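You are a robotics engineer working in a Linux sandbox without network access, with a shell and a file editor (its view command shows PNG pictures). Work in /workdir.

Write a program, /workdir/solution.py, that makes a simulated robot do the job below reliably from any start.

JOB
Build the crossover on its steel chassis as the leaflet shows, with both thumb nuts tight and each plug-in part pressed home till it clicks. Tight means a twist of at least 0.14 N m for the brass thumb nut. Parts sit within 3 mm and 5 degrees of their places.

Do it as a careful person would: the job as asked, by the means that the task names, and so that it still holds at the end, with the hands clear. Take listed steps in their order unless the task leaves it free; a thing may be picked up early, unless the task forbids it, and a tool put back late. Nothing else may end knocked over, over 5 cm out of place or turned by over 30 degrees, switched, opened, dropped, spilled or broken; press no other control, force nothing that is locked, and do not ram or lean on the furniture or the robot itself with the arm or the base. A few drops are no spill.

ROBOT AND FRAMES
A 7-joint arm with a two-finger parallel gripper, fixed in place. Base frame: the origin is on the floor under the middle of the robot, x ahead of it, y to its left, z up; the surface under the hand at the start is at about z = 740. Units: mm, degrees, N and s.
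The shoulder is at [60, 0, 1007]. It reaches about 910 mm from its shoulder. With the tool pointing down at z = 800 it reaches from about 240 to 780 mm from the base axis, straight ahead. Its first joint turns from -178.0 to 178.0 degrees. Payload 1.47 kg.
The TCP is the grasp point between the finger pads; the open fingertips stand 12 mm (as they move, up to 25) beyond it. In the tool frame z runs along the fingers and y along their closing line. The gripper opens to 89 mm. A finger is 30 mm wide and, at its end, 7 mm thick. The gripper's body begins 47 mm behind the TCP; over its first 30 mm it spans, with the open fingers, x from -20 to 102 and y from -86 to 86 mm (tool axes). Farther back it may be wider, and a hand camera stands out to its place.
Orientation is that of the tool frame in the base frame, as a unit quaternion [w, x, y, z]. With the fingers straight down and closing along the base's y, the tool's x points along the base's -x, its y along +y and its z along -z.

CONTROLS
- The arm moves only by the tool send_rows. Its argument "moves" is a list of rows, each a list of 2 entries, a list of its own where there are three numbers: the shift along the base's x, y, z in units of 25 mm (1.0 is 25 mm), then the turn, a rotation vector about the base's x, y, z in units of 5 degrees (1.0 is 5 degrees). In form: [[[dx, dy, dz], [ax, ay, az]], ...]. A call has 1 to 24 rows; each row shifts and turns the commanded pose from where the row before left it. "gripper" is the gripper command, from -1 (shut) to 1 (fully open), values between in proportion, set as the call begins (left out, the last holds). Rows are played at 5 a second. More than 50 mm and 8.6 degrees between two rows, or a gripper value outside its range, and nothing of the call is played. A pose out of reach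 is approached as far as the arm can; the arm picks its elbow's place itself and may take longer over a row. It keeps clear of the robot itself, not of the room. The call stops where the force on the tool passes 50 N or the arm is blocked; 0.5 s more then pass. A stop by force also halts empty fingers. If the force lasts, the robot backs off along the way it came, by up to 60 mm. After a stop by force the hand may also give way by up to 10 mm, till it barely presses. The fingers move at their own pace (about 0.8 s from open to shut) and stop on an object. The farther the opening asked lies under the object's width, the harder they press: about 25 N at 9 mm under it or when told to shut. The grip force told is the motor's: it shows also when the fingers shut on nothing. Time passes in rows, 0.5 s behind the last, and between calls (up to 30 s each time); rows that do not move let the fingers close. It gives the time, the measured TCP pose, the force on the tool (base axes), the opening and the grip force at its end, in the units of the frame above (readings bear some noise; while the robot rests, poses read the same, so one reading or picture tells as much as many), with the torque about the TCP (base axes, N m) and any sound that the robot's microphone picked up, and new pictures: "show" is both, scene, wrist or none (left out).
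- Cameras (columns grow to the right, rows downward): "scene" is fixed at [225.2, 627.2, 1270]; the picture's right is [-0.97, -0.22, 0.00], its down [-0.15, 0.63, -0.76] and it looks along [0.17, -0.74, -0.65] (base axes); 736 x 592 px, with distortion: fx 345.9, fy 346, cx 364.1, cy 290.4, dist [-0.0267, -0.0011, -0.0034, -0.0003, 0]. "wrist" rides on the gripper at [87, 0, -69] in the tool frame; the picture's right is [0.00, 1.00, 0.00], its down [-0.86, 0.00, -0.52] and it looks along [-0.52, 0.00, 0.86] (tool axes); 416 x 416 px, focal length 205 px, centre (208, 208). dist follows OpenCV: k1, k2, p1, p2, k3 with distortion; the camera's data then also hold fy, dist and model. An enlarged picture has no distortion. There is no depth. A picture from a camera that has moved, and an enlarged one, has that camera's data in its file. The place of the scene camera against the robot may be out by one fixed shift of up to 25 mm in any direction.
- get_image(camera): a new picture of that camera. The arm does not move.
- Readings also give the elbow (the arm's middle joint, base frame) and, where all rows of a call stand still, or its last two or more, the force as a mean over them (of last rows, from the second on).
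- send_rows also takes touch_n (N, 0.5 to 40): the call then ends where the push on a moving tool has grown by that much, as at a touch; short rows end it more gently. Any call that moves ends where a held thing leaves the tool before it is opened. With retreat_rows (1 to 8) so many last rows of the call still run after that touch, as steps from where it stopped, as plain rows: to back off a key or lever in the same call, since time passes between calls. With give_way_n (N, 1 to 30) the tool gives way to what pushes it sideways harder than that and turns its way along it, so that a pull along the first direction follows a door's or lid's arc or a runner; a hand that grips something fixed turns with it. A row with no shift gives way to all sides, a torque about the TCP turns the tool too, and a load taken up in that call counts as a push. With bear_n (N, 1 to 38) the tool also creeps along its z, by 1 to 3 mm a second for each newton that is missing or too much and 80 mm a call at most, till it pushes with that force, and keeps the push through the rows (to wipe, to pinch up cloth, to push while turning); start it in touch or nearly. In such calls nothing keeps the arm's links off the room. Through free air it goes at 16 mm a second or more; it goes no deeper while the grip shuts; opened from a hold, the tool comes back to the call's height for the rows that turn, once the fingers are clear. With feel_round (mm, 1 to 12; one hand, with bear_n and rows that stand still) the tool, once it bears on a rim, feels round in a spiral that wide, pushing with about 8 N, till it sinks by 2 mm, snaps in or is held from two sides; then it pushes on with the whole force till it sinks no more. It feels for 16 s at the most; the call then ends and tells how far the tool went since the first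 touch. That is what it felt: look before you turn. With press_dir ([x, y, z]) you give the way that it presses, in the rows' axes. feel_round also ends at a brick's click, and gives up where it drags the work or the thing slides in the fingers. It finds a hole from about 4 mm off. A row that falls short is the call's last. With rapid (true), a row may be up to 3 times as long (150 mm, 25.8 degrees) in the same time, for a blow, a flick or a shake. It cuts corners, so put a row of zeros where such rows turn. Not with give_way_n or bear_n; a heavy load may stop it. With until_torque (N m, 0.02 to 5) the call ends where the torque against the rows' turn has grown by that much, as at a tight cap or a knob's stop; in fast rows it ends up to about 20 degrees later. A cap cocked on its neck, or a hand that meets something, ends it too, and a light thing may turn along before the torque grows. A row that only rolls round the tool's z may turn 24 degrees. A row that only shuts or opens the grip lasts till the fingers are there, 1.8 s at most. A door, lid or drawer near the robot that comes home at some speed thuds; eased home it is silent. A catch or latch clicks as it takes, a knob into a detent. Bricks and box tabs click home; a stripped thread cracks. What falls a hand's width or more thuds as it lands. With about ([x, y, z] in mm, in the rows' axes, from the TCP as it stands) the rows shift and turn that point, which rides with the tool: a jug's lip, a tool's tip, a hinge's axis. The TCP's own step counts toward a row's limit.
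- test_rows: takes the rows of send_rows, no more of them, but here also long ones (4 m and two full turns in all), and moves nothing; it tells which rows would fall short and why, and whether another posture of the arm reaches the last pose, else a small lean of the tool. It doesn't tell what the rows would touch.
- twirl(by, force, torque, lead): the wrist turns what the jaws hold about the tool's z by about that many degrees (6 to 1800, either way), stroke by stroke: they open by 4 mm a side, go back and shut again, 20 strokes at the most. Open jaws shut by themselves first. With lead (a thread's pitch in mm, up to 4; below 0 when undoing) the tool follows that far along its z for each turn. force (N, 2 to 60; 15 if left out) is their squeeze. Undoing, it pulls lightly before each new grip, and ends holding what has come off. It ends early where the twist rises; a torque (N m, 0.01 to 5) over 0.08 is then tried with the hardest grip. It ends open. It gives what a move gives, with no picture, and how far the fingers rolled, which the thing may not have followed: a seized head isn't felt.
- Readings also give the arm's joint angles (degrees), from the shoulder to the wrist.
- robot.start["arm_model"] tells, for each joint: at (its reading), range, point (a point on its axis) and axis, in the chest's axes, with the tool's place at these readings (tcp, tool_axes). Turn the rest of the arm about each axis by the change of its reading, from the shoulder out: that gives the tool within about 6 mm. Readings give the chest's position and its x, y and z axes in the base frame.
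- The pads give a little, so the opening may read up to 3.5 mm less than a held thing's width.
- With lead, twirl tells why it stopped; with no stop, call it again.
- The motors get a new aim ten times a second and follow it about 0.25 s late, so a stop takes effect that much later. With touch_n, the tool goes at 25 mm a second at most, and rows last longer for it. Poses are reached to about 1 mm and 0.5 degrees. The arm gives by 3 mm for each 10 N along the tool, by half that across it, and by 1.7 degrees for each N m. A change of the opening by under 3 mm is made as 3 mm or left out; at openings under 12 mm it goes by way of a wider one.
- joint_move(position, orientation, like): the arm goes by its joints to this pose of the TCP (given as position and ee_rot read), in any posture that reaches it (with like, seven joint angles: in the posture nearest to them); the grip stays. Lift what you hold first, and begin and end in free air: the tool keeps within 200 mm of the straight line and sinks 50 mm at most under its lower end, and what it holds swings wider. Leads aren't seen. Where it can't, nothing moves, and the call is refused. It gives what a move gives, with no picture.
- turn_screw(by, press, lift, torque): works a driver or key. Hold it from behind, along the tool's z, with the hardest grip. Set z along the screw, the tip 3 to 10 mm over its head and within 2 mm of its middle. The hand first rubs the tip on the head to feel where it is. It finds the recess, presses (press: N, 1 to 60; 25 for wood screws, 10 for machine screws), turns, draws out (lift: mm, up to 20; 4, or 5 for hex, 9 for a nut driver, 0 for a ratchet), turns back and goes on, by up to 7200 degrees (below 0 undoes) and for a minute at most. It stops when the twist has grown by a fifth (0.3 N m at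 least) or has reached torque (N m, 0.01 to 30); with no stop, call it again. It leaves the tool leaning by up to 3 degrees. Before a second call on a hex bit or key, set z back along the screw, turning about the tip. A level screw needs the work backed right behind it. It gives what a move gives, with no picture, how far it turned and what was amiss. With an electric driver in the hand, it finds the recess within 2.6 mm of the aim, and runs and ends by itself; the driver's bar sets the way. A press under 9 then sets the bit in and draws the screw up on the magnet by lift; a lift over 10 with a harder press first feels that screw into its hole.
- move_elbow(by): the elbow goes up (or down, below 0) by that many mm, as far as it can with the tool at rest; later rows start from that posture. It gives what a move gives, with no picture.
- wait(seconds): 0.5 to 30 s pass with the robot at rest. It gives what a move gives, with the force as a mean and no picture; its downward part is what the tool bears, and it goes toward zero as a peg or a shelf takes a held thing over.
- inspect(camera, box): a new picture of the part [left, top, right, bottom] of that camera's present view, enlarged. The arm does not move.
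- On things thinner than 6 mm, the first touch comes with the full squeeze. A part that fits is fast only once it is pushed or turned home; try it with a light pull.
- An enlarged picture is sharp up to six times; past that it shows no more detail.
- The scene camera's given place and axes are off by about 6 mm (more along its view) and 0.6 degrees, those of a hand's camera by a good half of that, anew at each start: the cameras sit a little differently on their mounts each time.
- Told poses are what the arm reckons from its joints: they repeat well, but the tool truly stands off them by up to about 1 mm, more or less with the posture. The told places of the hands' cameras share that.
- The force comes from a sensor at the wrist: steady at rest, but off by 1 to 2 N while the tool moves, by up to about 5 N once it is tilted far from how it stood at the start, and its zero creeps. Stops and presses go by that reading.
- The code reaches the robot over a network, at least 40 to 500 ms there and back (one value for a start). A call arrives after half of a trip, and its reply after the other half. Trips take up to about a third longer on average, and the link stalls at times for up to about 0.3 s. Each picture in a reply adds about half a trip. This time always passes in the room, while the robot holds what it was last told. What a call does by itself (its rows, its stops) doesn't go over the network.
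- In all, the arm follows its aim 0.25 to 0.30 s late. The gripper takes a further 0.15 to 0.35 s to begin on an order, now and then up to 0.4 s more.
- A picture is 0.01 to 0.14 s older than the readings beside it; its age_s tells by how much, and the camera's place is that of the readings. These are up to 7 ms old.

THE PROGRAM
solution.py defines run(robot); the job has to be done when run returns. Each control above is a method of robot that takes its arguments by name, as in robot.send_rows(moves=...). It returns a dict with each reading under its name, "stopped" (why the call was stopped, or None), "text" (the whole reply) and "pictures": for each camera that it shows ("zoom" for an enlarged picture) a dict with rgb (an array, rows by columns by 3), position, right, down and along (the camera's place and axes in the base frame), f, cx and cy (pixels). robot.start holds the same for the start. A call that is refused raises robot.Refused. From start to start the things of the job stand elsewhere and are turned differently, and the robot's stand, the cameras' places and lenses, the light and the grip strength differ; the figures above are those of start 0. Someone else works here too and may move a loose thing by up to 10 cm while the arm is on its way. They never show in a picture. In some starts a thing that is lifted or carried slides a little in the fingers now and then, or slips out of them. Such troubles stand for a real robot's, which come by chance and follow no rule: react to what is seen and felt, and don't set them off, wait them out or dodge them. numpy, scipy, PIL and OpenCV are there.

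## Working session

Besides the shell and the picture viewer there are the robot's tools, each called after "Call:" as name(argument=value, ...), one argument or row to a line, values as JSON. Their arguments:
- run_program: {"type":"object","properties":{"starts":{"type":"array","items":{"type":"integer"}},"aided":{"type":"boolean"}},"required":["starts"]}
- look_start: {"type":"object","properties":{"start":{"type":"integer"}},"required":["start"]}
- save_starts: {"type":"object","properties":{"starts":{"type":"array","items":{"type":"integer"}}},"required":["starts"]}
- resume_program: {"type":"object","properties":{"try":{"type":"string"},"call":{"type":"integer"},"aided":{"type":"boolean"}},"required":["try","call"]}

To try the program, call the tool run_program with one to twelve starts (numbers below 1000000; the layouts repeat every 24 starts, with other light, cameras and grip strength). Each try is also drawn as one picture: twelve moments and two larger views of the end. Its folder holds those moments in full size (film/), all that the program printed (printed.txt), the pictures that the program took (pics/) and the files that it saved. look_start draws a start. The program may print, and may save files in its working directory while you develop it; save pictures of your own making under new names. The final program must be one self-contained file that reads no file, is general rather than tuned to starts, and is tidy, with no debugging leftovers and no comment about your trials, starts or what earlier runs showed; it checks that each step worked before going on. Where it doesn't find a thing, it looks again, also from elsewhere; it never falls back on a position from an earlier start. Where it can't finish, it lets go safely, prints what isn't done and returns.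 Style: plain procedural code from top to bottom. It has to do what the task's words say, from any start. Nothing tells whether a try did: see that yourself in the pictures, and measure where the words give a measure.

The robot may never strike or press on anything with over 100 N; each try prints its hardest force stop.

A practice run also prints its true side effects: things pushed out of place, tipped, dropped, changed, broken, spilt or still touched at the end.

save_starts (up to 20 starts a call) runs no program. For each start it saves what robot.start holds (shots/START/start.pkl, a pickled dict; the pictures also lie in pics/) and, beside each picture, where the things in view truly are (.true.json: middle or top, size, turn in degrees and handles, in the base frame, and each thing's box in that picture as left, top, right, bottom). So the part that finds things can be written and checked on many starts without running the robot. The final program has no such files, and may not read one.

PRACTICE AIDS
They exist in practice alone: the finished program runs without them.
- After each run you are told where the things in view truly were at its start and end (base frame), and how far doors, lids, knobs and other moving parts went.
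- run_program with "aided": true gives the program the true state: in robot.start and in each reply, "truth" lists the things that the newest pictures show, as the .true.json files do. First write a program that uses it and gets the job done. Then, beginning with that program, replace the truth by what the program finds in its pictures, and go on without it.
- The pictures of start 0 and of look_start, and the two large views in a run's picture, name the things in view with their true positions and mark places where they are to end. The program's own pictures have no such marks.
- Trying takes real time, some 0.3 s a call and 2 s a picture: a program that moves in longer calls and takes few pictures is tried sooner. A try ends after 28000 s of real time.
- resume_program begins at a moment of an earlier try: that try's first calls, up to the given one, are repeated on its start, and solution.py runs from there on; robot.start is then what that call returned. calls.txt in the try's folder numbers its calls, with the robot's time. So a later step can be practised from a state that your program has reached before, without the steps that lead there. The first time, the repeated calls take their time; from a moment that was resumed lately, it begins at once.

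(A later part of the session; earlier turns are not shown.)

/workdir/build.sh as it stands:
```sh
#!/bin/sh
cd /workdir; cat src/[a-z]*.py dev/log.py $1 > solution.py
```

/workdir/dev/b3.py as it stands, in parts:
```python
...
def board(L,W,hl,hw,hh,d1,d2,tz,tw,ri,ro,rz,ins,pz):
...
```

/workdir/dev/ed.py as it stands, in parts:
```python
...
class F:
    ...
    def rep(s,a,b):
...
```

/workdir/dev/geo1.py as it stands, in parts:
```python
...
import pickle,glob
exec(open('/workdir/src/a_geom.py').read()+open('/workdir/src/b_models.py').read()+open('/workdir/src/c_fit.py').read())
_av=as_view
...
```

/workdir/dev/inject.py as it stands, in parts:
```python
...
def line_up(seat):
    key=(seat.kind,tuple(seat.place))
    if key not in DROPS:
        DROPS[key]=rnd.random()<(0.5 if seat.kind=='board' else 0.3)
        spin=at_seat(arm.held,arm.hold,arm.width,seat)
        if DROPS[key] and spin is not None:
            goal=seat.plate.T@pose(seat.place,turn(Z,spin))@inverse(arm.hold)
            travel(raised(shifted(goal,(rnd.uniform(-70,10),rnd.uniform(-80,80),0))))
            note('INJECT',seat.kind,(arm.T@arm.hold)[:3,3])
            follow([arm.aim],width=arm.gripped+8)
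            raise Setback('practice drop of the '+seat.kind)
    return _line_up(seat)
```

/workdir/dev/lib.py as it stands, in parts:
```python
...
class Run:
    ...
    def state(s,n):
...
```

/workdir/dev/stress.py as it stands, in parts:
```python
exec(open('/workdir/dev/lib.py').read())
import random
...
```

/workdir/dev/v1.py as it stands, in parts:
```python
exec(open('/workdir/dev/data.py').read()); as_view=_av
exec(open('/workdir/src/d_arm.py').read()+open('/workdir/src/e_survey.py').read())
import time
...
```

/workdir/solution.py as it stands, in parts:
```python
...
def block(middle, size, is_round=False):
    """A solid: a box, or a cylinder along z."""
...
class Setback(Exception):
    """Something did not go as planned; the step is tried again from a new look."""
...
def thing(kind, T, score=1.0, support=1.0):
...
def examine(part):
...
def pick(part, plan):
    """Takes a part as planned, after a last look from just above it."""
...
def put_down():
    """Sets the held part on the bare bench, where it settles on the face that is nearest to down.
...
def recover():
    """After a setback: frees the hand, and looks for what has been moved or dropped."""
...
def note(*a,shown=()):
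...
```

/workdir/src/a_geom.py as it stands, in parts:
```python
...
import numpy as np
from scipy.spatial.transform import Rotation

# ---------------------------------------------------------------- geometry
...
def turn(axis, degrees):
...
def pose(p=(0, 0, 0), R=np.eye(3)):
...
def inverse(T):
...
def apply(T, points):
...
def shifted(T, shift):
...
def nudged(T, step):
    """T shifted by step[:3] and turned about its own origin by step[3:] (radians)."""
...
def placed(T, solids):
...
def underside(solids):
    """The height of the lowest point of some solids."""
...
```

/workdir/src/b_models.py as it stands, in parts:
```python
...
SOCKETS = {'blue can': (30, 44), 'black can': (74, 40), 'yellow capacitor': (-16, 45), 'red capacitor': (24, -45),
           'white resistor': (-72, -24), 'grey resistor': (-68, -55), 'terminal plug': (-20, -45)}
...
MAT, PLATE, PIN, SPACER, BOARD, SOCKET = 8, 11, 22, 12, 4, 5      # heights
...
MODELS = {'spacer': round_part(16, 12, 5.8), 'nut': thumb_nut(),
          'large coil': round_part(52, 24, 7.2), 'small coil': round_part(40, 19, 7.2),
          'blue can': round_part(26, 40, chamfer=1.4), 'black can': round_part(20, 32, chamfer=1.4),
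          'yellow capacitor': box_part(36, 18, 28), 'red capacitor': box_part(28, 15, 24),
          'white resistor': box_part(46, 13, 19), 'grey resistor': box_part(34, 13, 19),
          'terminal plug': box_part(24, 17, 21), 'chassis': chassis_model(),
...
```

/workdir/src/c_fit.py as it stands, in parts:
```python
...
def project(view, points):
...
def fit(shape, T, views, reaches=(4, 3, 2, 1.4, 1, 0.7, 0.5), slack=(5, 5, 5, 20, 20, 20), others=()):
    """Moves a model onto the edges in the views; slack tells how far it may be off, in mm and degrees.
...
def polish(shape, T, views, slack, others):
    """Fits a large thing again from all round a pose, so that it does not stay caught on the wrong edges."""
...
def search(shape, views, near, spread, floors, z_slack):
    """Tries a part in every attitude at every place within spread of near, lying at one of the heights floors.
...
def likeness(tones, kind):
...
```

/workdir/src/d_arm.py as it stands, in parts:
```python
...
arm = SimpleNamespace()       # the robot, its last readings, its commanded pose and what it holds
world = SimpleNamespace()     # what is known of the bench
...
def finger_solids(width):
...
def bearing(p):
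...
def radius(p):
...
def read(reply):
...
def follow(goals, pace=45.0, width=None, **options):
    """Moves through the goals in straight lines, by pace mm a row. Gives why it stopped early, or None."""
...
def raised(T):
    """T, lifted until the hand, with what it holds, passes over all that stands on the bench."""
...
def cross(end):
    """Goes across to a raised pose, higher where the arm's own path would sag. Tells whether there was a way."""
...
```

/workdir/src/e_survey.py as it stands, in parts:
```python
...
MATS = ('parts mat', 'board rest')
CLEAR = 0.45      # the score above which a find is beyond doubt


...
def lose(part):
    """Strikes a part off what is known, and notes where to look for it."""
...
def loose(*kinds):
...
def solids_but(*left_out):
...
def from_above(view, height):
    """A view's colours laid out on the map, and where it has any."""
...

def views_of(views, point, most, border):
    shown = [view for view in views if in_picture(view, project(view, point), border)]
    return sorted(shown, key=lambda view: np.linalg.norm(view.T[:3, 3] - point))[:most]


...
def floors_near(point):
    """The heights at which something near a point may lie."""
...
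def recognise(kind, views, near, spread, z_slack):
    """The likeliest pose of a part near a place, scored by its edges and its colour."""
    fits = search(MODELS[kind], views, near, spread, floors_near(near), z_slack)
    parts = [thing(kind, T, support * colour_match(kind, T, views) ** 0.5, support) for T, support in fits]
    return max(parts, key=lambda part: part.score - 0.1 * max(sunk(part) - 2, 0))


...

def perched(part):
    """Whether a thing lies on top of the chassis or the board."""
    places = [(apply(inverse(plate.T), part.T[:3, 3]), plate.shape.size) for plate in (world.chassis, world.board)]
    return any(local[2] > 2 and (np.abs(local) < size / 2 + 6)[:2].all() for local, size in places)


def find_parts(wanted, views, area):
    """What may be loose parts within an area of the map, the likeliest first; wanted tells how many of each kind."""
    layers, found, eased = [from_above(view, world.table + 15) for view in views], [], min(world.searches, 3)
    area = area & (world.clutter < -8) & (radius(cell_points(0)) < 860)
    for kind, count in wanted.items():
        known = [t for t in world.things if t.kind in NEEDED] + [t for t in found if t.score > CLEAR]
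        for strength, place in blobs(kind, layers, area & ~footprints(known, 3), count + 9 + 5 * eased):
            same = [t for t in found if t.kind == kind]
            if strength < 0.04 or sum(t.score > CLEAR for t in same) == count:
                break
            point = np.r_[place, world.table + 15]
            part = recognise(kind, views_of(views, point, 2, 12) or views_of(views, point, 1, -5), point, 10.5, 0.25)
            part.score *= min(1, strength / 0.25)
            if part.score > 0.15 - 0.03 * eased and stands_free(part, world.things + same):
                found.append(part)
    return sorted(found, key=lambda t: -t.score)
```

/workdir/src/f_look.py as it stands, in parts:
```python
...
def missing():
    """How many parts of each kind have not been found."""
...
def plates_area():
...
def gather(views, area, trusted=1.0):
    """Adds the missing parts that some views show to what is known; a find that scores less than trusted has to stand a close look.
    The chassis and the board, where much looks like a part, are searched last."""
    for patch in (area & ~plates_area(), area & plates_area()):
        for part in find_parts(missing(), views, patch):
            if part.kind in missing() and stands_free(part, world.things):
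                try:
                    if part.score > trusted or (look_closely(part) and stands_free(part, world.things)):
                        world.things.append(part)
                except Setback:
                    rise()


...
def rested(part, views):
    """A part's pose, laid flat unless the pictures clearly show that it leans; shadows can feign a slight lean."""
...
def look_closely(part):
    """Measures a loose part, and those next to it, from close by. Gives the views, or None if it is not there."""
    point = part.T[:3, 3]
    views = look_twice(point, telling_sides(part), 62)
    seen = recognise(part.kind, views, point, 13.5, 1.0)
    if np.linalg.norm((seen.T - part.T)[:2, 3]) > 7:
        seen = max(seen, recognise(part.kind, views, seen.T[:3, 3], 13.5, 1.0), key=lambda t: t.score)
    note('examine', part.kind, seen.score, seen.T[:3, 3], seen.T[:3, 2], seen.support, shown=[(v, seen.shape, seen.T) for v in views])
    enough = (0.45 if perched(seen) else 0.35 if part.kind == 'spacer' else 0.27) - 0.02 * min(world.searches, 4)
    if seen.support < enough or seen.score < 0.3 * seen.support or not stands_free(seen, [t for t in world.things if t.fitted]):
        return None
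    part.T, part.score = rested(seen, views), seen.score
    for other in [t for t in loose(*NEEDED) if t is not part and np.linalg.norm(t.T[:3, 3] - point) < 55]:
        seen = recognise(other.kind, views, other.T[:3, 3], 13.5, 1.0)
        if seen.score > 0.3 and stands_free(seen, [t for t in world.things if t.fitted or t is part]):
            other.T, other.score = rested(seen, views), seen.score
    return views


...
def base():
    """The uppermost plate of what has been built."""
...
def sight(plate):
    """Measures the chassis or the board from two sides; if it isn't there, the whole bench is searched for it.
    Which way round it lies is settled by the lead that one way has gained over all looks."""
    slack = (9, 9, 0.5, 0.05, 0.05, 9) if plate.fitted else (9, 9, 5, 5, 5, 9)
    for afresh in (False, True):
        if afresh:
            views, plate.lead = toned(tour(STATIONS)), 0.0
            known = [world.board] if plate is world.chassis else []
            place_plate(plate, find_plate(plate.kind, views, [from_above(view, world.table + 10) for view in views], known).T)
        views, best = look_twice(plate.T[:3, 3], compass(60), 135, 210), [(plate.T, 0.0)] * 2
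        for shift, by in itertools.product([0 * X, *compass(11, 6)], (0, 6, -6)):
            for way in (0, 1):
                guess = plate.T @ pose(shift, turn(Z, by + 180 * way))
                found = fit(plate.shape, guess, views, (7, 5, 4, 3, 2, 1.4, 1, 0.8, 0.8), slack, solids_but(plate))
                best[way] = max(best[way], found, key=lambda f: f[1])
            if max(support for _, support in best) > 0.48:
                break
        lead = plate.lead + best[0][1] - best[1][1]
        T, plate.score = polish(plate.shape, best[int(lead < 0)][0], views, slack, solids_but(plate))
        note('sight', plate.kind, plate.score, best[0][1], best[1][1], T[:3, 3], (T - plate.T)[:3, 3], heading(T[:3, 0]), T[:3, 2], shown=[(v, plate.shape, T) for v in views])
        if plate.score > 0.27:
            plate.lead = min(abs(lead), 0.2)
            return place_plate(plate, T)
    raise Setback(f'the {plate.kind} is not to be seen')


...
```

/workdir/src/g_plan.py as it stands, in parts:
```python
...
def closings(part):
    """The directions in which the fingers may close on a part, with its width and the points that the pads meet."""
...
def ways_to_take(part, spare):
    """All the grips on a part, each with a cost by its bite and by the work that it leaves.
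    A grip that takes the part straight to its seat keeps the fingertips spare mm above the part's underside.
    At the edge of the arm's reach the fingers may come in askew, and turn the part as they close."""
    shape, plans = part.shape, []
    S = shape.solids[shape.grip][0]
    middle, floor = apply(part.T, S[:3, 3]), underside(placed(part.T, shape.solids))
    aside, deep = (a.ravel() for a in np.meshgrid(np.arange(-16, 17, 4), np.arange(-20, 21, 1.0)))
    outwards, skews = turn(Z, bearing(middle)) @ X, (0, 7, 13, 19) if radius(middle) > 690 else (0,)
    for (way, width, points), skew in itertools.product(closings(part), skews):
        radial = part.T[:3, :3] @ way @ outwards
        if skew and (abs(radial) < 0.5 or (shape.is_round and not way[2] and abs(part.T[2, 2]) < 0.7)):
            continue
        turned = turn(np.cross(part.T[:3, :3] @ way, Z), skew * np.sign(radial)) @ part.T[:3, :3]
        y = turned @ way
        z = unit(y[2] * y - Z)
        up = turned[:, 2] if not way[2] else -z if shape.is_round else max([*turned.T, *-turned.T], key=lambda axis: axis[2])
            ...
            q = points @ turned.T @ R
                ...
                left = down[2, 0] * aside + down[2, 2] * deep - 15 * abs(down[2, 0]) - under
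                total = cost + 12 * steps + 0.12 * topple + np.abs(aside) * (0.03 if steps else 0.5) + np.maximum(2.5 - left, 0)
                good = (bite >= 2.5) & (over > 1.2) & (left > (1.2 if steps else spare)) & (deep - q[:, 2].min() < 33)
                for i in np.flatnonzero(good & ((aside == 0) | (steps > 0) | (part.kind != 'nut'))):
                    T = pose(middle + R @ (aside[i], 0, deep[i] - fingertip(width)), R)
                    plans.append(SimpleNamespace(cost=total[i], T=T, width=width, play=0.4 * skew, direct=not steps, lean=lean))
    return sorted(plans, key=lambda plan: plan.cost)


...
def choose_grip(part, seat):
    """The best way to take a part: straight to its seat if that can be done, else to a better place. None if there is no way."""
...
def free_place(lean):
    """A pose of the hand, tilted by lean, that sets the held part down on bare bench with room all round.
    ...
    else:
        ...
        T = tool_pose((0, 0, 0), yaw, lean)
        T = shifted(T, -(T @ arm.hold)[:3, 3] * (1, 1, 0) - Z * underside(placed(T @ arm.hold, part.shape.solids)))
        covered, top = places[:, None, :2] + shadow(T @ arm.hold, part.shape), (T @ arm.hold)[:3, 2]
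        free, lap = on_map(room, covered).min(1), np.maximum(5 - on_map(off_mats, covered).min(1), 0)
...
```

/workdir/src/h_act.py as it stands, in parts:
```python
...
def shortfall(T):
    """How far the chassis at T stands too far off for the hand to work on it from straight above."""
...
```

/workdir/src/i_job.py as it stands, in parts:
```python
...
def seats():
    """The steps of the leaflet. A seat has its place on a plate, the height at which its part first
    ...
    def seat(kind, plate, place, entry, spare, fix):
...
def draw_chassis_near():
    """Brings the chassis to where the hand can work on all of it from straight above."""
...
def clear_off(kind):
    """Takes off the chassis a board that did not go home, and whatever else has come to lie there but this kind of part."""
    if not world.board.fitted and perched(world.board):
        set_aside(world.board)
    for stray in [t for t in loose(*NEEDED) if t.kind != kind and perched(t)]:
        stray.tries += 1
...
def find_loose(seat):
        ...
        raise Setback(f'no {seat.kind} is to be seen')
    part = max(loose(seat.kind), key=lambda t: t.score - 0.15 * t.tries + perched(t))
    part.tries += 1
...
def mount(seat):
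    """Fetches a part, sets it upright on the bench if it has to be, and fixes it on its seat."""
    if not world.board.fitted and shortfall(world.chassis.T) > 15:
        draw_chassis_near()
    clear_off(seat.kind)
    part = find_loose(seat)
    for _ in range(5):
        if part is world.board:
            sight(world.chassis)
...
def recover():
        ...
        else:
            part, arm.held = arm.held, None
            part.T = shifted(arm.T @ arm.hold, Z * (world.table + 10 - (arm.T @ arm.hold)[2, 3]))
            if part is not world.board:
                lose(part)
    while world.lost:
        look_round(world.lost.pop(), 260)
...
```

```bash
cd /workdir; export OMP_NUM_THREADS=1 OPENBLAS_NUM_THREADS=1; cat > /tmp/n1.py <<'E'
import sys; sys.path.insert(0,'/workdir/dev')
exec(open('/workdir/dev/lib.py').read())
src=open('/workdir/src/g_plan.py').read().replace("(left > (1.2 if steps else spare))","(left > (LEFT if steps else spare))").replace("direct=not steps, lean=lean","direct=not steps, lean=lean,info=(tilt,lean,round(topple),aside[i],deep[i],bite[i].round(1),over[i].round(1),left[i].round(1),steps)")
exec(src)
R=Run('017_start52'); R.state(max(k for k in R.E if k<=441))
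part=loose('nut')[0]; part.T=pose((452,297,746.5),turn(X,180))
for LEFT in (1.2,0,-1.5,-3):
    P=ways_to_take(part,3.5); seen=set(); print('LEFT',LEFT,len(P))
    for p in P:
        if p.info not in seen and len(seen)<5: seen.add(p.info); print('  %.1f'%p.cost,[float(x) for x in p.info])
E
python3 /tmp/n1.py; grep -h -B1 "left the tool" runs/01[5-7]*/trace.txt | grep "left the tool" | sed 's/.* p\[/p[/' | awk '{print $1,$2,$3}' | tr '\n' ' '
```

```text
LEFT 1.2 0
LEFT 0 0
LEFT -1.5 24
  34.1 [-17.0, 62.0, 11.0, 0.0, -1.0, 3.3, 1.6, -1.2, 2.0]
LEFT -3 48
  34.1 [-17.0, 62.0, 11.0, 0.0, -1.0, 3.3, 1.6, -1.2, 2.0]
  35.5 [62.0, -28.0, 0.0, 12.0, 1.0, 3.1, 1.9, -2.8, 2.0]
p[550.6, 436.8, 863.1] * 159 SETBACK p[431.4, 315.5, 852.3] * 375 SETBACK p[511.3, 498.5, 865.7] * 145 SETBACK p[669.4, 322.9, 850.3] * 296 SETBACK p[559.3, 411.9, 851.1] * 355 SETBACK p[418.8, 320.2, 847.6] * 523 SETBACK p[595.3, 344.8, 848.1] * 184 SETBACK p[618.1, 314.5, 847.4] * 287 SETBACK p[677.9, 25.7, 852.9] * 465 SETBACK p[562.9, 400.5, 804.6] * 245 SETBACK p[578.3, 399.5, 862.1] * 260 SETBACK p[571.8, 24.3, 858.2] * 954 SETBACK p[552.5, 152.7, 848.7] * 139 SETBACK p[579.2, 293.4, 849.4] * 229 SETBACK p[418.9, -290.5, 849.2] * 490 SETBACK p[437.5, 414.8, 825.9] * 116 SETBACK p[636.9, 174.3, 857.1] * 183 SETBACK p[432.0, 291.3, 851.7] * 573 SETBACK p[420.4, -148.7, 788.8] * 751 SETBACK p[431.6, 296.1, 851.2] * 237 SETBACK p[443.0, -282.6, 855.4] * 563 SETBACK p[442.7, -280.5, 854.1] * 756 SETBACK 
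```

```bash
cd /workdir; export OMP_NUM_THREADS=1 OPENBLAS_NUM_THREADS=1; python3 - <<'E'
import sys; sys.path.insert(0,'/workdir/dev')
from ed import F
with F('g_plan.py') as f:
    f.rep("+ np.maximum(2.5 - left, 0)\n","+ np.maximum(2.5 - left, 0) ** 1.5\n")
    f.rep("(left > (1.2 if steps else spare))","(left > (-1.5 if steps else spare))")
    f.rep("""        T = shifted(T, -(T @ arm.hold)[:3, 3] * (1, 1, 0) - Z * underside(placed(T @ arm.hold, part.shape.solids)))
""","""        lowest = min(underside(placed(T @ arm.hold, part.shape.solids)), underside(placed(T, finger_solids(arm.width))) - 1.2)
        T = shifted(T, -(T @ arm.hold)[:3, 3] * (1, 1, 0) - Z * lowest)
""")
E
for s in 73 74 90; do echo == $s; grep "^\*" runs/018_start$s/trace.txt | grep -A7 "INJECT board" | cut -c1-170; done; cat dev/sheet.py | head -20; ls runs/018_start73/film | head -20
```

```text
== 73
* 402 INJECT board [592.8 142.8 819.9]
* 403 SETBACK practice drop of the board
* 409 sight chassis 0.26 0.17 0.15 [641.2 173.1 752.6] [2.61 1.72 1.22] -81.0 [-0.00 0.00 1.00] pic[88, 89]
* 435 sight chassis 0.32 0.32 0.18 [638.0 172.0 751.1] [-0.57 -2.32 -0.27] -80.8 [0.00 -0.00 1.00] pic[90, 91]
* 439 sight board 0.26 0.14 0.12 [584.3 161.3 732.7] [-8.6 19.3 -17.3] -80.6 [0.19 0.03 0.98] pic[92, 93]
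* 465 sight board 0.12 0.11 0.09 [577.9 132.3 764.8] [-8.4 -6.2 3.1] -82.0 [-0.22 0.06 0.97] pic[94, 95]
* 465 SETBACK the board is not to be seen
* 469 sight board 0.12 0.12 0.09 [587.3 139.0 760.3] [0.95 0.51 -1.32] -78.8 [-0.08 0.05 1.00] pic[96, 97]
== 74
* 230 INJECT board [623.9 58.7 819.5]
* 231 SETBACK practice drop of the board
* 237 sight chassis 0.09 0.08 0.10 [616.6 16.9 750.8] [0.10 -0.57 -0.14] 87.2 [-0.00 0.00 1.00] pic[52, 53]
* 263 sight chassis 0.11 0.11 0.11 [616.4 17.9 751.0] [-0.48 -0.04 0.13] -92.8 [0.00 0.00 1.00] pic[54, 55]
* 263 SETBACK the chassis is not to be seen
* 267 sight chassis 0.11 0.10 0.11 [616.3 17.6 750.9] [-0.64 -0.37 -0.02] 87.3 [0.00 -0.00 1.00] pic[56, 57]
* 293 sight chassis 0.12 0.11 0.12 [616.6 17.5 750.7] [-0.16 -0.44 -0.20] 87.3 [0.00 -0.00 1.00] pic[58, 59]
* 293 SETBACK the chassis is not to be seen
== 90
* 376 INJECT board [531.3 246.1 820.2]
* 377 SETBACK practice drop of the board
* 383 sight chassis 0.17 0.17 0.17 [566.9 220.9 750.8] [0.23 0.03 -0.38] 170.8 [-0.00 0.00 1.00] pic[91, 92]
* 409 sight chassis 0.06 0.06 0.05 [579.3 -438.2 751.0] [-9.6 5.2 -0.15] 22.5 [-0.00 0.00 1.00] pic[93, 94]
* 409 SETBACK the chassis is not to be seen
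* 413 sight chassis 0.06 0.05 0.06 [587.5 -443.9 750.7] [-1.36 -0.53 -0.44] -150.8 [0.00 -0.00 1.00] pic[95, 96]
* 439 sight chassis 0.06 0.06 0.06 [578.8 -438.1 751.1] [-9.5 5.6 -0.03] 22.6 [0.00 0.00 1.00] pic[97, 98]
* 439 SETBACK the chassis is not to be seen
import sys,cv2,numpy as np
d=sys.argv[1]; cols=int(sys.argv[2]); size=int(sys.argv[3]); ims=[]
for n in sys.argv[4:]:
    dd=d
    if ':' in n: dd,n=n.split(':'); dd=d.split('_')[0]+'_start'+dd
    im=cv2.resize(cv2.imread(f'/workdir/runs/{dd}/n{n}.jpg'),(size,size),interpolation=cv2.INTER_AREA); cv2.putText(im,n,(4,20),0,0.7,(0,255,255),2); ims.append(im)
while len(ims)%cols: ims.append(ims[0]*0)
cv2.imwrite('/tmp/m.png',np.vstack([np.hstack(ims[i:i+cols]) for i in range(0,len(ims),cols)]))
00_0s.png
01_49s.png
02_91s.png
03_130s.png
04_184s.png
05_256s.png
06_358s.png
07_495s.png
08_685s.png
09_803s.png
10_955s.png
11_1067s.png
```

```bash
cd /workdir; python3 dev/sheet.py 018_start73 3 380 73:88 74:52 90:91 73:89 74:53 90:92
```

```text
(no output)
```

View /tmp/m.png

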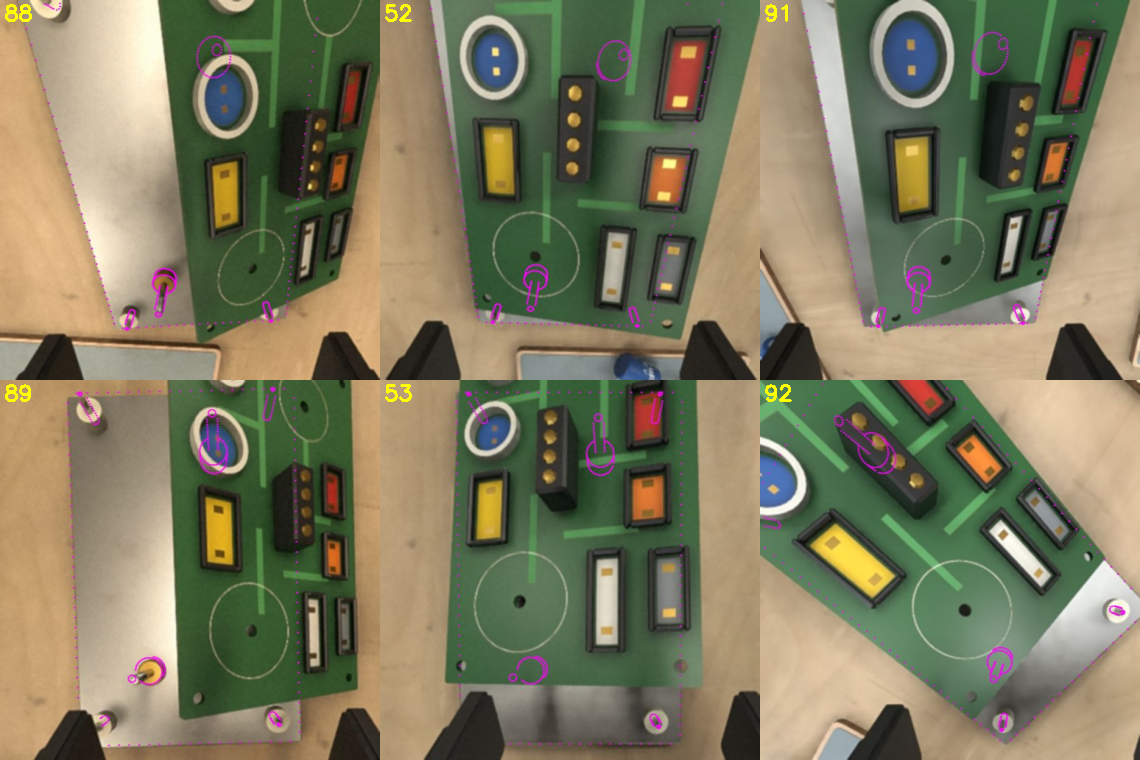

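```bash
cd /workdir; for s in 65 77 82; do echo == $s; grep "^\*" runs/018_start$s/trace.txt | tac | sed '/INJECT/q' | tac | head -7 | cut -c1-150; done; python3 - <<'E'
import cv2,numpy as np,glob
ims=[]
for s in (65,77,82):
    f=sorted(glob.glob(f'/workdir/runs/018_start{s}/n*.jpg'),key=lambda x:int(x.split('/n')[-1][:-4]))
    print(s,len(f))
E
```

```text
== 65
* 911 INJECT red capacitor [635.7 159.0 831.8]
* 912 SETBACK practice drop of the red capacitor
* 922 examine red capacitor 0.46 [631.5 172.3 774.1] [0.62 -0.79 -0.04] 0.51 pic[191, 192]
* 926 examine red capacitor 0.49 [631.9 172.3 774.2] [0.61 -0.79 -0.05] 0.53 pic[193, 194]
* 926 SETBACK the red capacitor cannot be gripped where it lies
* 930 examine red capacitor 0.47 [632.0 172.6 774.3] [0.61 -0.79 -0.04] 0.52 pic[195, 196]
* 930 SETBACK the red capacitor cannot be gripped where it lies
== 77
* 952 INJECT white resistor [559.7 121.5 829.6]
* 953 SETBACK practice drop of the white resistor
* 963 examine white resistor 0.20 [549.5 131.6 778.6] [0.48 -0.86 0.19] 0.34 pic[180, 181]
* 967 examine white resistor 0.27 [559.3 115.3 777.3] [0.06 0.07 1.00] 0.31 pic[182, 183]
* 971 examine white resistor 0.24 [565.4 44.8 760.5] [0.42 -0.85 -0.30] 0.35 pic[184, 185]
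* 975 examine white resistor 0.33 [619.2 71.1 762.4] [0.19 -0.15 0.97] 0.39 pic[186, 187]
* 979 examine white resistor 0.25 [641.0 83.4 761.4] [0.06 -0.09 0.99] 0.31 pic[188, 189]
== 82
* 553 INJECT blue can [615.3 104.4 839.4]
* 554 SETBACK practice drop of the blue can
* 564 examine blue can 0.22 [612.5 103.6 787.6] [-0.04 -0.04 1.00] 0.28 pic[126, 127]
* 592 examine blue can 0.20 [617.7 101.3 787.5] [-0.01 -0.03 1.00] 0.24 pic[128, 129]
* 592 SETBACK no blue can is to be seen
* 620 examine blue can 0.16 [629.7 118.6 790.1] [-0.19 0.28 0.94] 0.21 pic[130, 131]
* 620 SETBACK no blue can is to be seen
65 210
77 261
82 153
```

```bash
cd /workdir; python3 dev/sheet.py 018_start65 3 330 65:191 77:180 82:126 65:192 77:181 82:127
```

```text
(no output)
```

View /tmp/m.png

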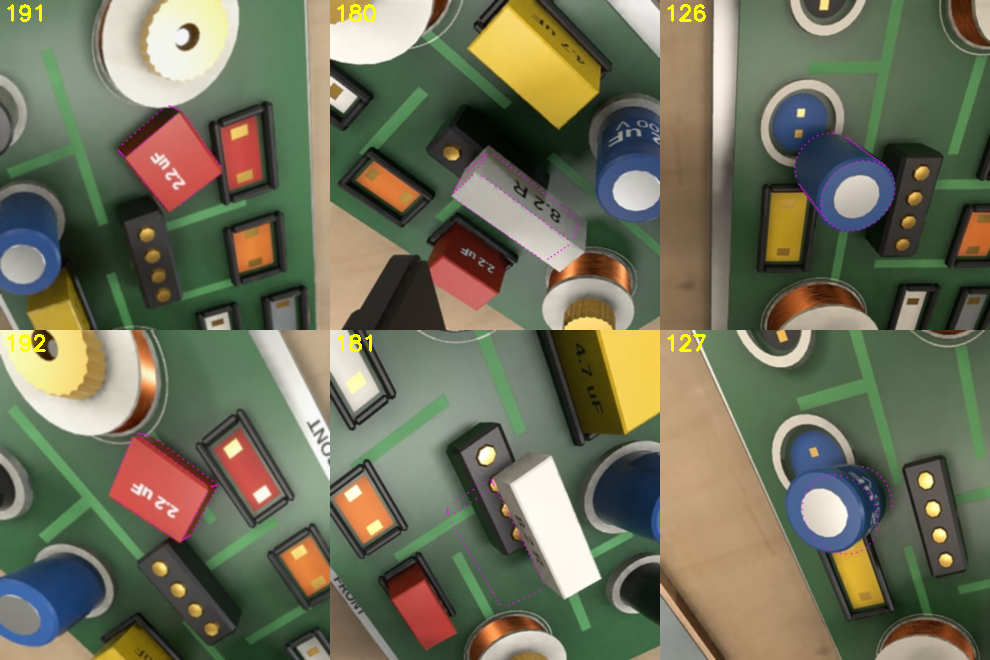

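```bash
cd /workdir; export OMP_NUM_THREADS=1 OPENBLAS_NUM_THREADS=1; python3 - <<'E'
import sys; sys.path.insert(0,'/workdir/dev')
from ed import F
with F('a_geom.py') as f:
    f.rep("from scipy.spatial.transform import Rotation\n","from scipy.optimize import least_squares\nfrom scipy.spatial.transform import Rotation\n")
with F('e_survey.py') as f:
    f.rep('''def perched(part):
    """Whether a thing lies on top of the chassis or the board."""
    places = [(apply(inverse(plate.T), part.T[:3, 3]), plate.shape.size)''','''def perched(T):
    """Whether a pose lies over the chassis or the board."""
    places = [(apply(inverse(plate.T), T[:3, 3]), plate.shape.size)''')
    f.rep('''    """The likeliest pose of a part near a place, scored by its edges and its colour."""
    fits = search(MODELS[kind], views, near, spread, floors_near(near), z_slack)
''','''    """The likeliest pose of a part near a place, scored by its edges and its colour. On the board it may lie on top of others."""
    floors = floors_near(near)
    if world.board.fitted and perched(pose(near)):
        floors, z_slack = floors + [floors[-1] + SOCKET * n for n in range(1, 7)], 1.5
    fits = search(MODELS[kind], views, near, spread, floors, z_slack)
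''')
    f.rep('''def find_parts(wanted, views, area):
    """What may be loose parts within an area of the map, the likeliest first; wanted tells how many of each kind."""
    layers, found, eased = [from_above(view, world.table + 15) for view in views]''','''def find_parts(wanted, views, area, height):
    """What may be loose parts within an area of the map and near a height, the likeliest first; wanted tells how many of each kind."""
    layers, found, eased = [from_above(view, height) for view in views]''')
    f.rep("point = np.r_[place, world.table + 15]","point = np.r_[place, height]")
    f.rep('''def views_of(''','''def by_sockets(views, T):
    """The board's pose, however it leans, by the coloured floors of four of its sockets; T is a rough guess."""
    marks = []
    for view, kind in itertools.product(views, ('blue can', 'yellow capacitor', 'red capacitor', 'terminal plug')):
        blur = 5 * view.f / np.linalg.norm((view.T - T)[:3, 3])
        spot, ground = (cv2.GaussianBlur(likeness(view.tones, k), (0, 0), b) for k, b in ((kind, blur), ('board', 4 * blur)))
        marks.append((view, np.r_[SOCKETS[kind], 0], cv2.minMaxLoc(spot * np.minimum(ground, 0.1))[3]))

    def misses(step):
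        return np.concatenate([project(view, apply(nudged(T, step), point)) - pixel for view, point, pixel in marks])

    starts = [np.array([0, 0, 0, 0, 0, by]) for by in (0, np.pi)]
    fits = [least_squares(misses, start, loss='cauchy', f_scale=6, x_scale=(50, 50, 50, 1, 1, 1)) for start in starts]
    return nudged(T, min(fits, key=lambda found: found.cost).x)


def views_of(''')
with F('f_look.py') as f:
    f.rep('''    for patch in (area & ~plates_area(), area & plates_area()):
        for part in find_parts(missing(), views, patch):''','''    for patch, floor in ((area & ~plates_area(), world.table), (area & plates_area(), base().T[2, 3] + 5)):
        for part in find_parts(missing(), views, patch, floor + 15):''')
    f.rep("0.45 if perched(seen) else","0.45 if perched(seen.T) else")
with F('i_job.py') as f:
    f.rep("perched(world.board)","perched(world.board.T)")
    f.rep("t.kind != kind and perched(t)]","t.kind != kind and perched(t.T)]")
    f.rep("0.15 * t.tries + perched(t))","0.15 * t.tries + perched(t.T))")
E
cat > /tmp/b1.py <<'E'
exec(open('/workdir/dev/lib.py').read())
ims=[]
for name,ns in (('018_start73',(409,439,465)),('018_start74',(237,263)),('018_start90',(383,))):
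    R=Run(name)
    for n in ns:
        ks=sorted(k for k in R.E if k<=n)[-2:]; R.state(ks[-1]); views=[R.view(k) for k in ks]; t=time.time()
        T0=by_sockets(views,world.board.T)
        slack=(9,9,5,5,5,9); T,s=fit(world.board.shape,T0,views,(7,5,4,3,2,1.4,1,.8,.8),slack); T2,s2=polish(world.board.shape,T,views,slack,[])
        print(name,n,world.board.T[:3,3],T0[:3,3],T0[:3,2],'->',T[:3,3],T[:3,2],'%.2f %.2f'%(s,s2),'%.1fs'%(time.time()-t))
for name,n,kind in (('018_start77',963,'white resistor'),('018_start82',564,'blue can'),('018_start65',922,'red capacitor')):
    R=Run(name); ks=sorted(k for k in R.E if k<=n)[-4:]; R.state(ks[-1]); views=[R.view(k) for k in ks]; t=time.time()
    F_=find_parts(missing(),views[:2],plates_area(),base().T[2,3]+20)
    print(name,missing(),[(p.T[:3,3],round(p.score,2)) for p in F_[:3]],'%.0fs'%(time.time()-t))
    p=recognise(kind,views[2:],F_[0].T[:3,3],13.5,1.0); print('   ',p.T[:3,3],p.T[:3,2],round(p.score,2),round(p.support,2))
E
python3 /tmp/b1.py
```

```text
018_start73 409 [592.93 142.04 750.  ] [584.02 138.02 781.03] [-0.47 -0.15  0.87] -> [582.77 138.23 778.04] [-0.47 -0.1   0.88] 0.29 0.42 0.9s
018_start73 439 [592.93 142.04 750.  ] [580.24 138.78 784.19] [-0.51 -0.1   0.85] -> [580.11 136.52 779.23] [-0.47 -0.09  0.88] 0.39 0.55 0.3s
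018_start73 465 [586.35 138.48 761.67] [580.77 138.32 780.01] [-0.48 -0.07  0.87] -> [580.65 137.06 778.17] [-0.47 -0.08  0.88] 0.64 0.64 0.3s
018_start74 237 [623.51  58.43 750.  ] [622.04  58.39 797.82] [-0.2   0.05  0.98] -> [622.6   58.43 798.24] [-0.21  0.11  0.97] 0.71 0.71 0.3s
018_start74 263 [623.51  58.43 750.  ] [621.99  58.79 797.38] [-0.22  0.04  0.98] -> [622.24  58.78 798.38] [-0.21  0.11  0.97] 0.61 0.61 0.3s
018_start90 383 [531.18 245.92 750.  ] [527.06 246.52 764.65] [ 0.16 -0.41  0.9 ] -> [527.17 246.24 765.8 ] [ 0.15 -0.42  0.89] 0.11 0.12 0.7s
018_start77 {'white resistor': 1} [(array([560.01, 121.33, 797.62]), np.float64(0.63))] 1s
    [559.14 120.88 797.06] [-0.01  0.    1.  ] 0.42 0.52
018_start82 {'blue can': 1} [(array([615.98, 104.58, 789.55]), np.float64(0.22))] 3s
    [614.1  105.45 792.42] [ 0. -0.  1.] 0.35 0.48
018_start65 {'red capacitor': 1} [(array([629.95, 173.03, 774.04]), np.float64(0.43)), (array([630.31, 146.56, 780.7 ]), np.float64(0.28))] 3s
    [631.47 172.32 774.08] [ 0.62 -0.79 -0.04] 0.46 0.51
```

```bash
cd /workdir; export OMP_NUM_THREADS=1 OPENBLAS_NUM_THREADS=1; grep -n "by_sockets\|def perched\|perched(" src/*.py | cut -c1-150; grep -n "lowest\|\*\* 1.5" src/g_plan.py | cut -c1-150; python3 dev/lint.py
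```

```text
src/e_survey.py:121:def by_sockets(views, T):
src/e_survey.py:186:    if world.board.fitted and perched(pose(near)):
src/e_survey.py:209:def perched(T):
src/f_look.py:208:    enough = (0.45 if perched(seen.T) else 0.35 if part.kind == 'spacer' else 0.27) - 0.02 * min(world.searches, 4)
src/i_job.py:55:    if not world.board.fitted and perched(world.board.T):
src/i_job.py:57:    for stray in [t for t in loose(*NEEDED) if t.kind != kind and perched(t.T)]:
src/i_job.py:71:    part = max(loose(seat.kind), key=lambda t: t.score - 0.15 * t.tries + perched(t.T))
65:                total = cost + 12 * steps + 0.12 * topple + np.abs(aside) * (0.03 if steps else 0.5) + np.maximum(2.5 - left, 0) ** 1.5
144:        lowest = min(underside(placed(T @ arm.hold, part.shape.solids)), underside(placed(T, finger_solids(arm.width))) - 1.2)
145:        T = shifted(T, -(T @ arm.hold)[:3, 3] * (1, 1, 0) - Z * lowest)
unused globals set() lines 1888 longest 284
```

```bash
cd /workdir; export OMP_NUM_THREADS=1 OPENBLAS_NUM_THREADS=1; python3 - <<'E'
import sys; sys.path.insert(0,'/workdir/dev')
from ed import F
with F('e_survey.py') as f:
    f.rep("CLEAR = 0.45      # the score above which a find is beyond doubt\n","FAINT, CLEAR = 0.27, 0.45      # the scores below which a find is not believed, and above which it is beyond doubt\n")
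with F('f_look.py') as f:
    f.rep("0.35 if part.kind == 'spacer' else 0.27)","0.35 if part.kind == 'spacer' else FAINT)")
    f.rep('''            if max(support for _, support in best) > 0.48:
                break
''','''            if max(support for _, support in best) > 0.48:
                break
        else:
            if not plate.fitted:
                found = polish(plate.shape, by_sockets(views, plate.T), views, slack, solids_but(plate))
                way = int(found[0][:3, 0] @ plate.T[:3, 0] < 0)
                best[way] = max(best[way], found, key=lambda f: f[1])
''')
    f.rep("if plate.score > 0.27:","if plate.score > FAINT:")
with F('g_plan.py') as f:
    f.rep('''    At the edge of the arm's reach the fingers may come in askew, and turn the part as they close."""''','''    At the edge of the arm's reach, or among fitted parts, the fingers may come in askew and turn the part as they close."""''')
    f.rep('''    outwards, skews = turn(Z, bearing(middle)) @ X, (0, 7, 13, 19) if radius(middle) > 690 else (0,)
    for (way, width, points), skew in itertools.product(closings(part), skews):
        radial = part.T[:3, :3] @ way @ outwards
        if skew and (abs(radial) < 0.5 or (shape.is_round and not way[2] and abs(part.T[2, 2]) < 0.7)):
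            continue
        turned = turn(np.cross(part.T[:3, :3] @ way, Z), skew * np.sign(radial)) @ part.T[:3, :3]
''','''    skews = [(0, 0)] + [(by, 0) for by in (7, 13, 19) if radius(middle) > 690]
    skews += [(0, by) for by in (-40, -20, 20, 40) if world.board.fitted and perched(part.T)]
    for (way, width, points), (slant, twist) in itertools.product(closings(part), skews):
        radial, skew = part.T[:3, :3] @ way @ turn(Z, bearing(middle)) @ X, slant + abs(twist)
        if slant and (abs(radial) < 0.5 or (shape.is_round and not way[2] and abs(part.T[2, 2]) < 0.7)):
            continue
        turned = turn(Z, twist) @ turn(np.cross(part.T[:3, :3] @ way, Z), slant * np.sign(radial)) @ part.T[:3, :3]
''')
with F('i_job.py') as f:
    f.rep('''    if not world.board.fitted and perched(world.board.T):
''','''    if not world.board.fitted and world.board.score < FAINT:
        sight(world.board)
    if not world.board.fitted and perched(world.board.T):
''')
    f.rep('''    if not world.board.fitted and shortfall(world.chassis.T) > 15:
        draw_chassis_near()
    clear_off(seat.kind)
''','''    clear_off(seat.kind)
    if not world.board.fitted and shortfall(world.chassis.T) > 15:
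        draw_chassis_near()
''')
    f.rep('''            part, arm.held = arm.held, None
            part.T = shifted(arm.T @ arm.hold, Z * (world.table + 10 - (arm.T @ arm.hold)[2, 3]))
            if part is not world.board:
                lose(part)
''','''            part, arm.held, T = arm.held, None, arm.T @ arm.hold
            part.T, part.score = shifted(T, Z * (world.table + (50 if perched(T) else 10) - T[2, 3])), 0.0
            if part is not world.board:
                lose(part)
            follow([shifted(raised(arm.aim), 40 * Z)], pace=20)
''')
E
cat > /tmp/b2.py <<'E'
exec(open('/workdir/dev/lib.py').read())
def show(p): return None if not p else ('%.1f'%p.cost,p.direct,round(p.lean),round(p.width),round(p.opening),p.T[:3,2],p.T[:3,1])
for name,n in (('018_start73',465),('018_start74',237),('018_start90',383)):
    R=Run(name); ks=sorted(k for k in R.E if k<=n)[-2:]; R.state(ks[-1]); views=[R.view(k) for k in ks]; b=world.board
    if '90' in name: b.T=shifted(b.T,40*Z)
    b.T,s=polish(b.shape,by_sockets(views,b.T),views,(9,9,5,5,5,9),solids_but(b)); plan=choose_grip(b,None)
    print(name,'%.2f'%s,b.T[:3,3],b.T[:3,2],perched(b.T),show(plan))
    if plan:
        arm.held,arm.hold,arm.T,arm.width=b,inverse(plan.T)@b.T,plan.T,plan.width
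        try: G=free_place(plan.lean); print('  put',(G@arm.hold)[:3,3],(G@arm.hold)[:3,2])
        except Setback as e: print(e)
for name,n,kind,near in (('018_start77',963,'white resistor',(560,121,790)),('018_start82',564,'blue can',(616,104,790)),('018_start65',922,'red capacitor',(630,173,774))):
    R=Run(name); ks=sorted(k for k in R.E if k<=n)[-2:]; R.state(ks[-1]); views=[R.view(k) for k in ks]
    p=recognise(kind,views,np.array(near,float),13.5,1.0); p.T=rested(p,views); world.things.append(p)
    if p.T[2,2]<-.7: p.T=p.T@pose(R=turn(X,180))
    t=time.time(); print(name,p.T[:3,3],p.T[:3,2],show(choose_grip(p,next(s for s in seats() if s.kind==kind))),'%.0fs'%(time.time()-t))
E
python3 /tmp/b2.py; python3 dev/lint.py
```

```text
018_start73 0.64 [580.65 137.06 778.2 ] [-0.47 -0.08  0.88] True ('14.4', False, -19, 44, 54, array([ 0.17,  0.03, -0.98]), array([ 0.16, -0.99, -0.  ]))
  put [420. 404. 744.] [-0.  0.  1.]
018_start74 0.71 [622.6   58.43 798.23] [-0.21  0.11  0.97] True ('14.1', False, -2, 44, 54, array([ 0.17, -0.11, -0.98]), array([-0.05, -0.99,  0.1 ]))
  put [432. 260. 744.] [-0. -0.  1.]
018_start90 0.61 [531.47 247.24 796.86] [0.18 0.4  0.9 ] True ('14.8', False, 25, 44, 54, array([-0.1 ,  0.02, -0.99]), array([ 0.98, -0.19, -0.1 ]))
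  put [396. 500. 744.] [-0. -0.  1.]
018_start77 [559.63 121.16 797.07] [-0.  0.  1.] ('3.0', True, 0, 13, 23, array([ 0., -0., -1.]), array([ 0.47, -0.88,  0.  ])) 0s
018_start82 [614.1  105.48 792.34] [0. 0. 1.] ('2.5', True, 0, 26, 36, array([-0., -0., -1.]), array([ 0.93, -0.38, -0.  ])) 5s
018_start65 [631.47 172.32 774.5 ] [ 0.62 -0.79 -0.  ] ('39.8', False, 10, 28, 46, array([ 0.15, -0.09, -0.98]), array([-0.53, -0.85,  0.  ])) 20s
unused globals set() lines 1888 longest 284
```

```bash
cd /workdir; cat > dev/flip.py <<'E'

_dcn=draw_chassis_near; FLIPPED=[]
def draw_chassis_near():
    _dcn()
    if not FLIPPED:
        FLIPPED.append(1)
        for nut in loose('nut'):
            try: flip(nut)
            except Setback as e: note('FLIPFAIL',e); recover()
def flip(nut):
    shape=SimpleNamespace(**{**vars(nut.shape),'solids':[block((0,0,-1.5),(21.6,21.6,10),True),block((0,0,5),(14,14,3),True)]})
    for _ in range(5):
        examine(nut)
        if nut.T[2,2]<-0.9: note('FLIPPED',nut.T[:3,3]); return
        fake=thing('nut',nut.T@pose(R=turn(X,180))); fake.shape=shape
        plan=choose_grip(fake,None)
        if not plan: raise Setback('no flip plan')
        note('flipplan',nut.T[:3,2],plan.cost,plan.lean)
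        pick(nut,plan); put_down()
E
sed -i "s/(0.5 if seat.kind=='board' else 0.3)/(0.6 if seat.kind=='board' else 0.22)/" dev/inject.py; cat dev/inject.py dev/flip.py > /tmp/tail.py; ./build.sh /tmp/tail.py; python3 -c "import ast;ast.parse(open('/workdir/solution.py').read())"
```

```text
(no output)
```

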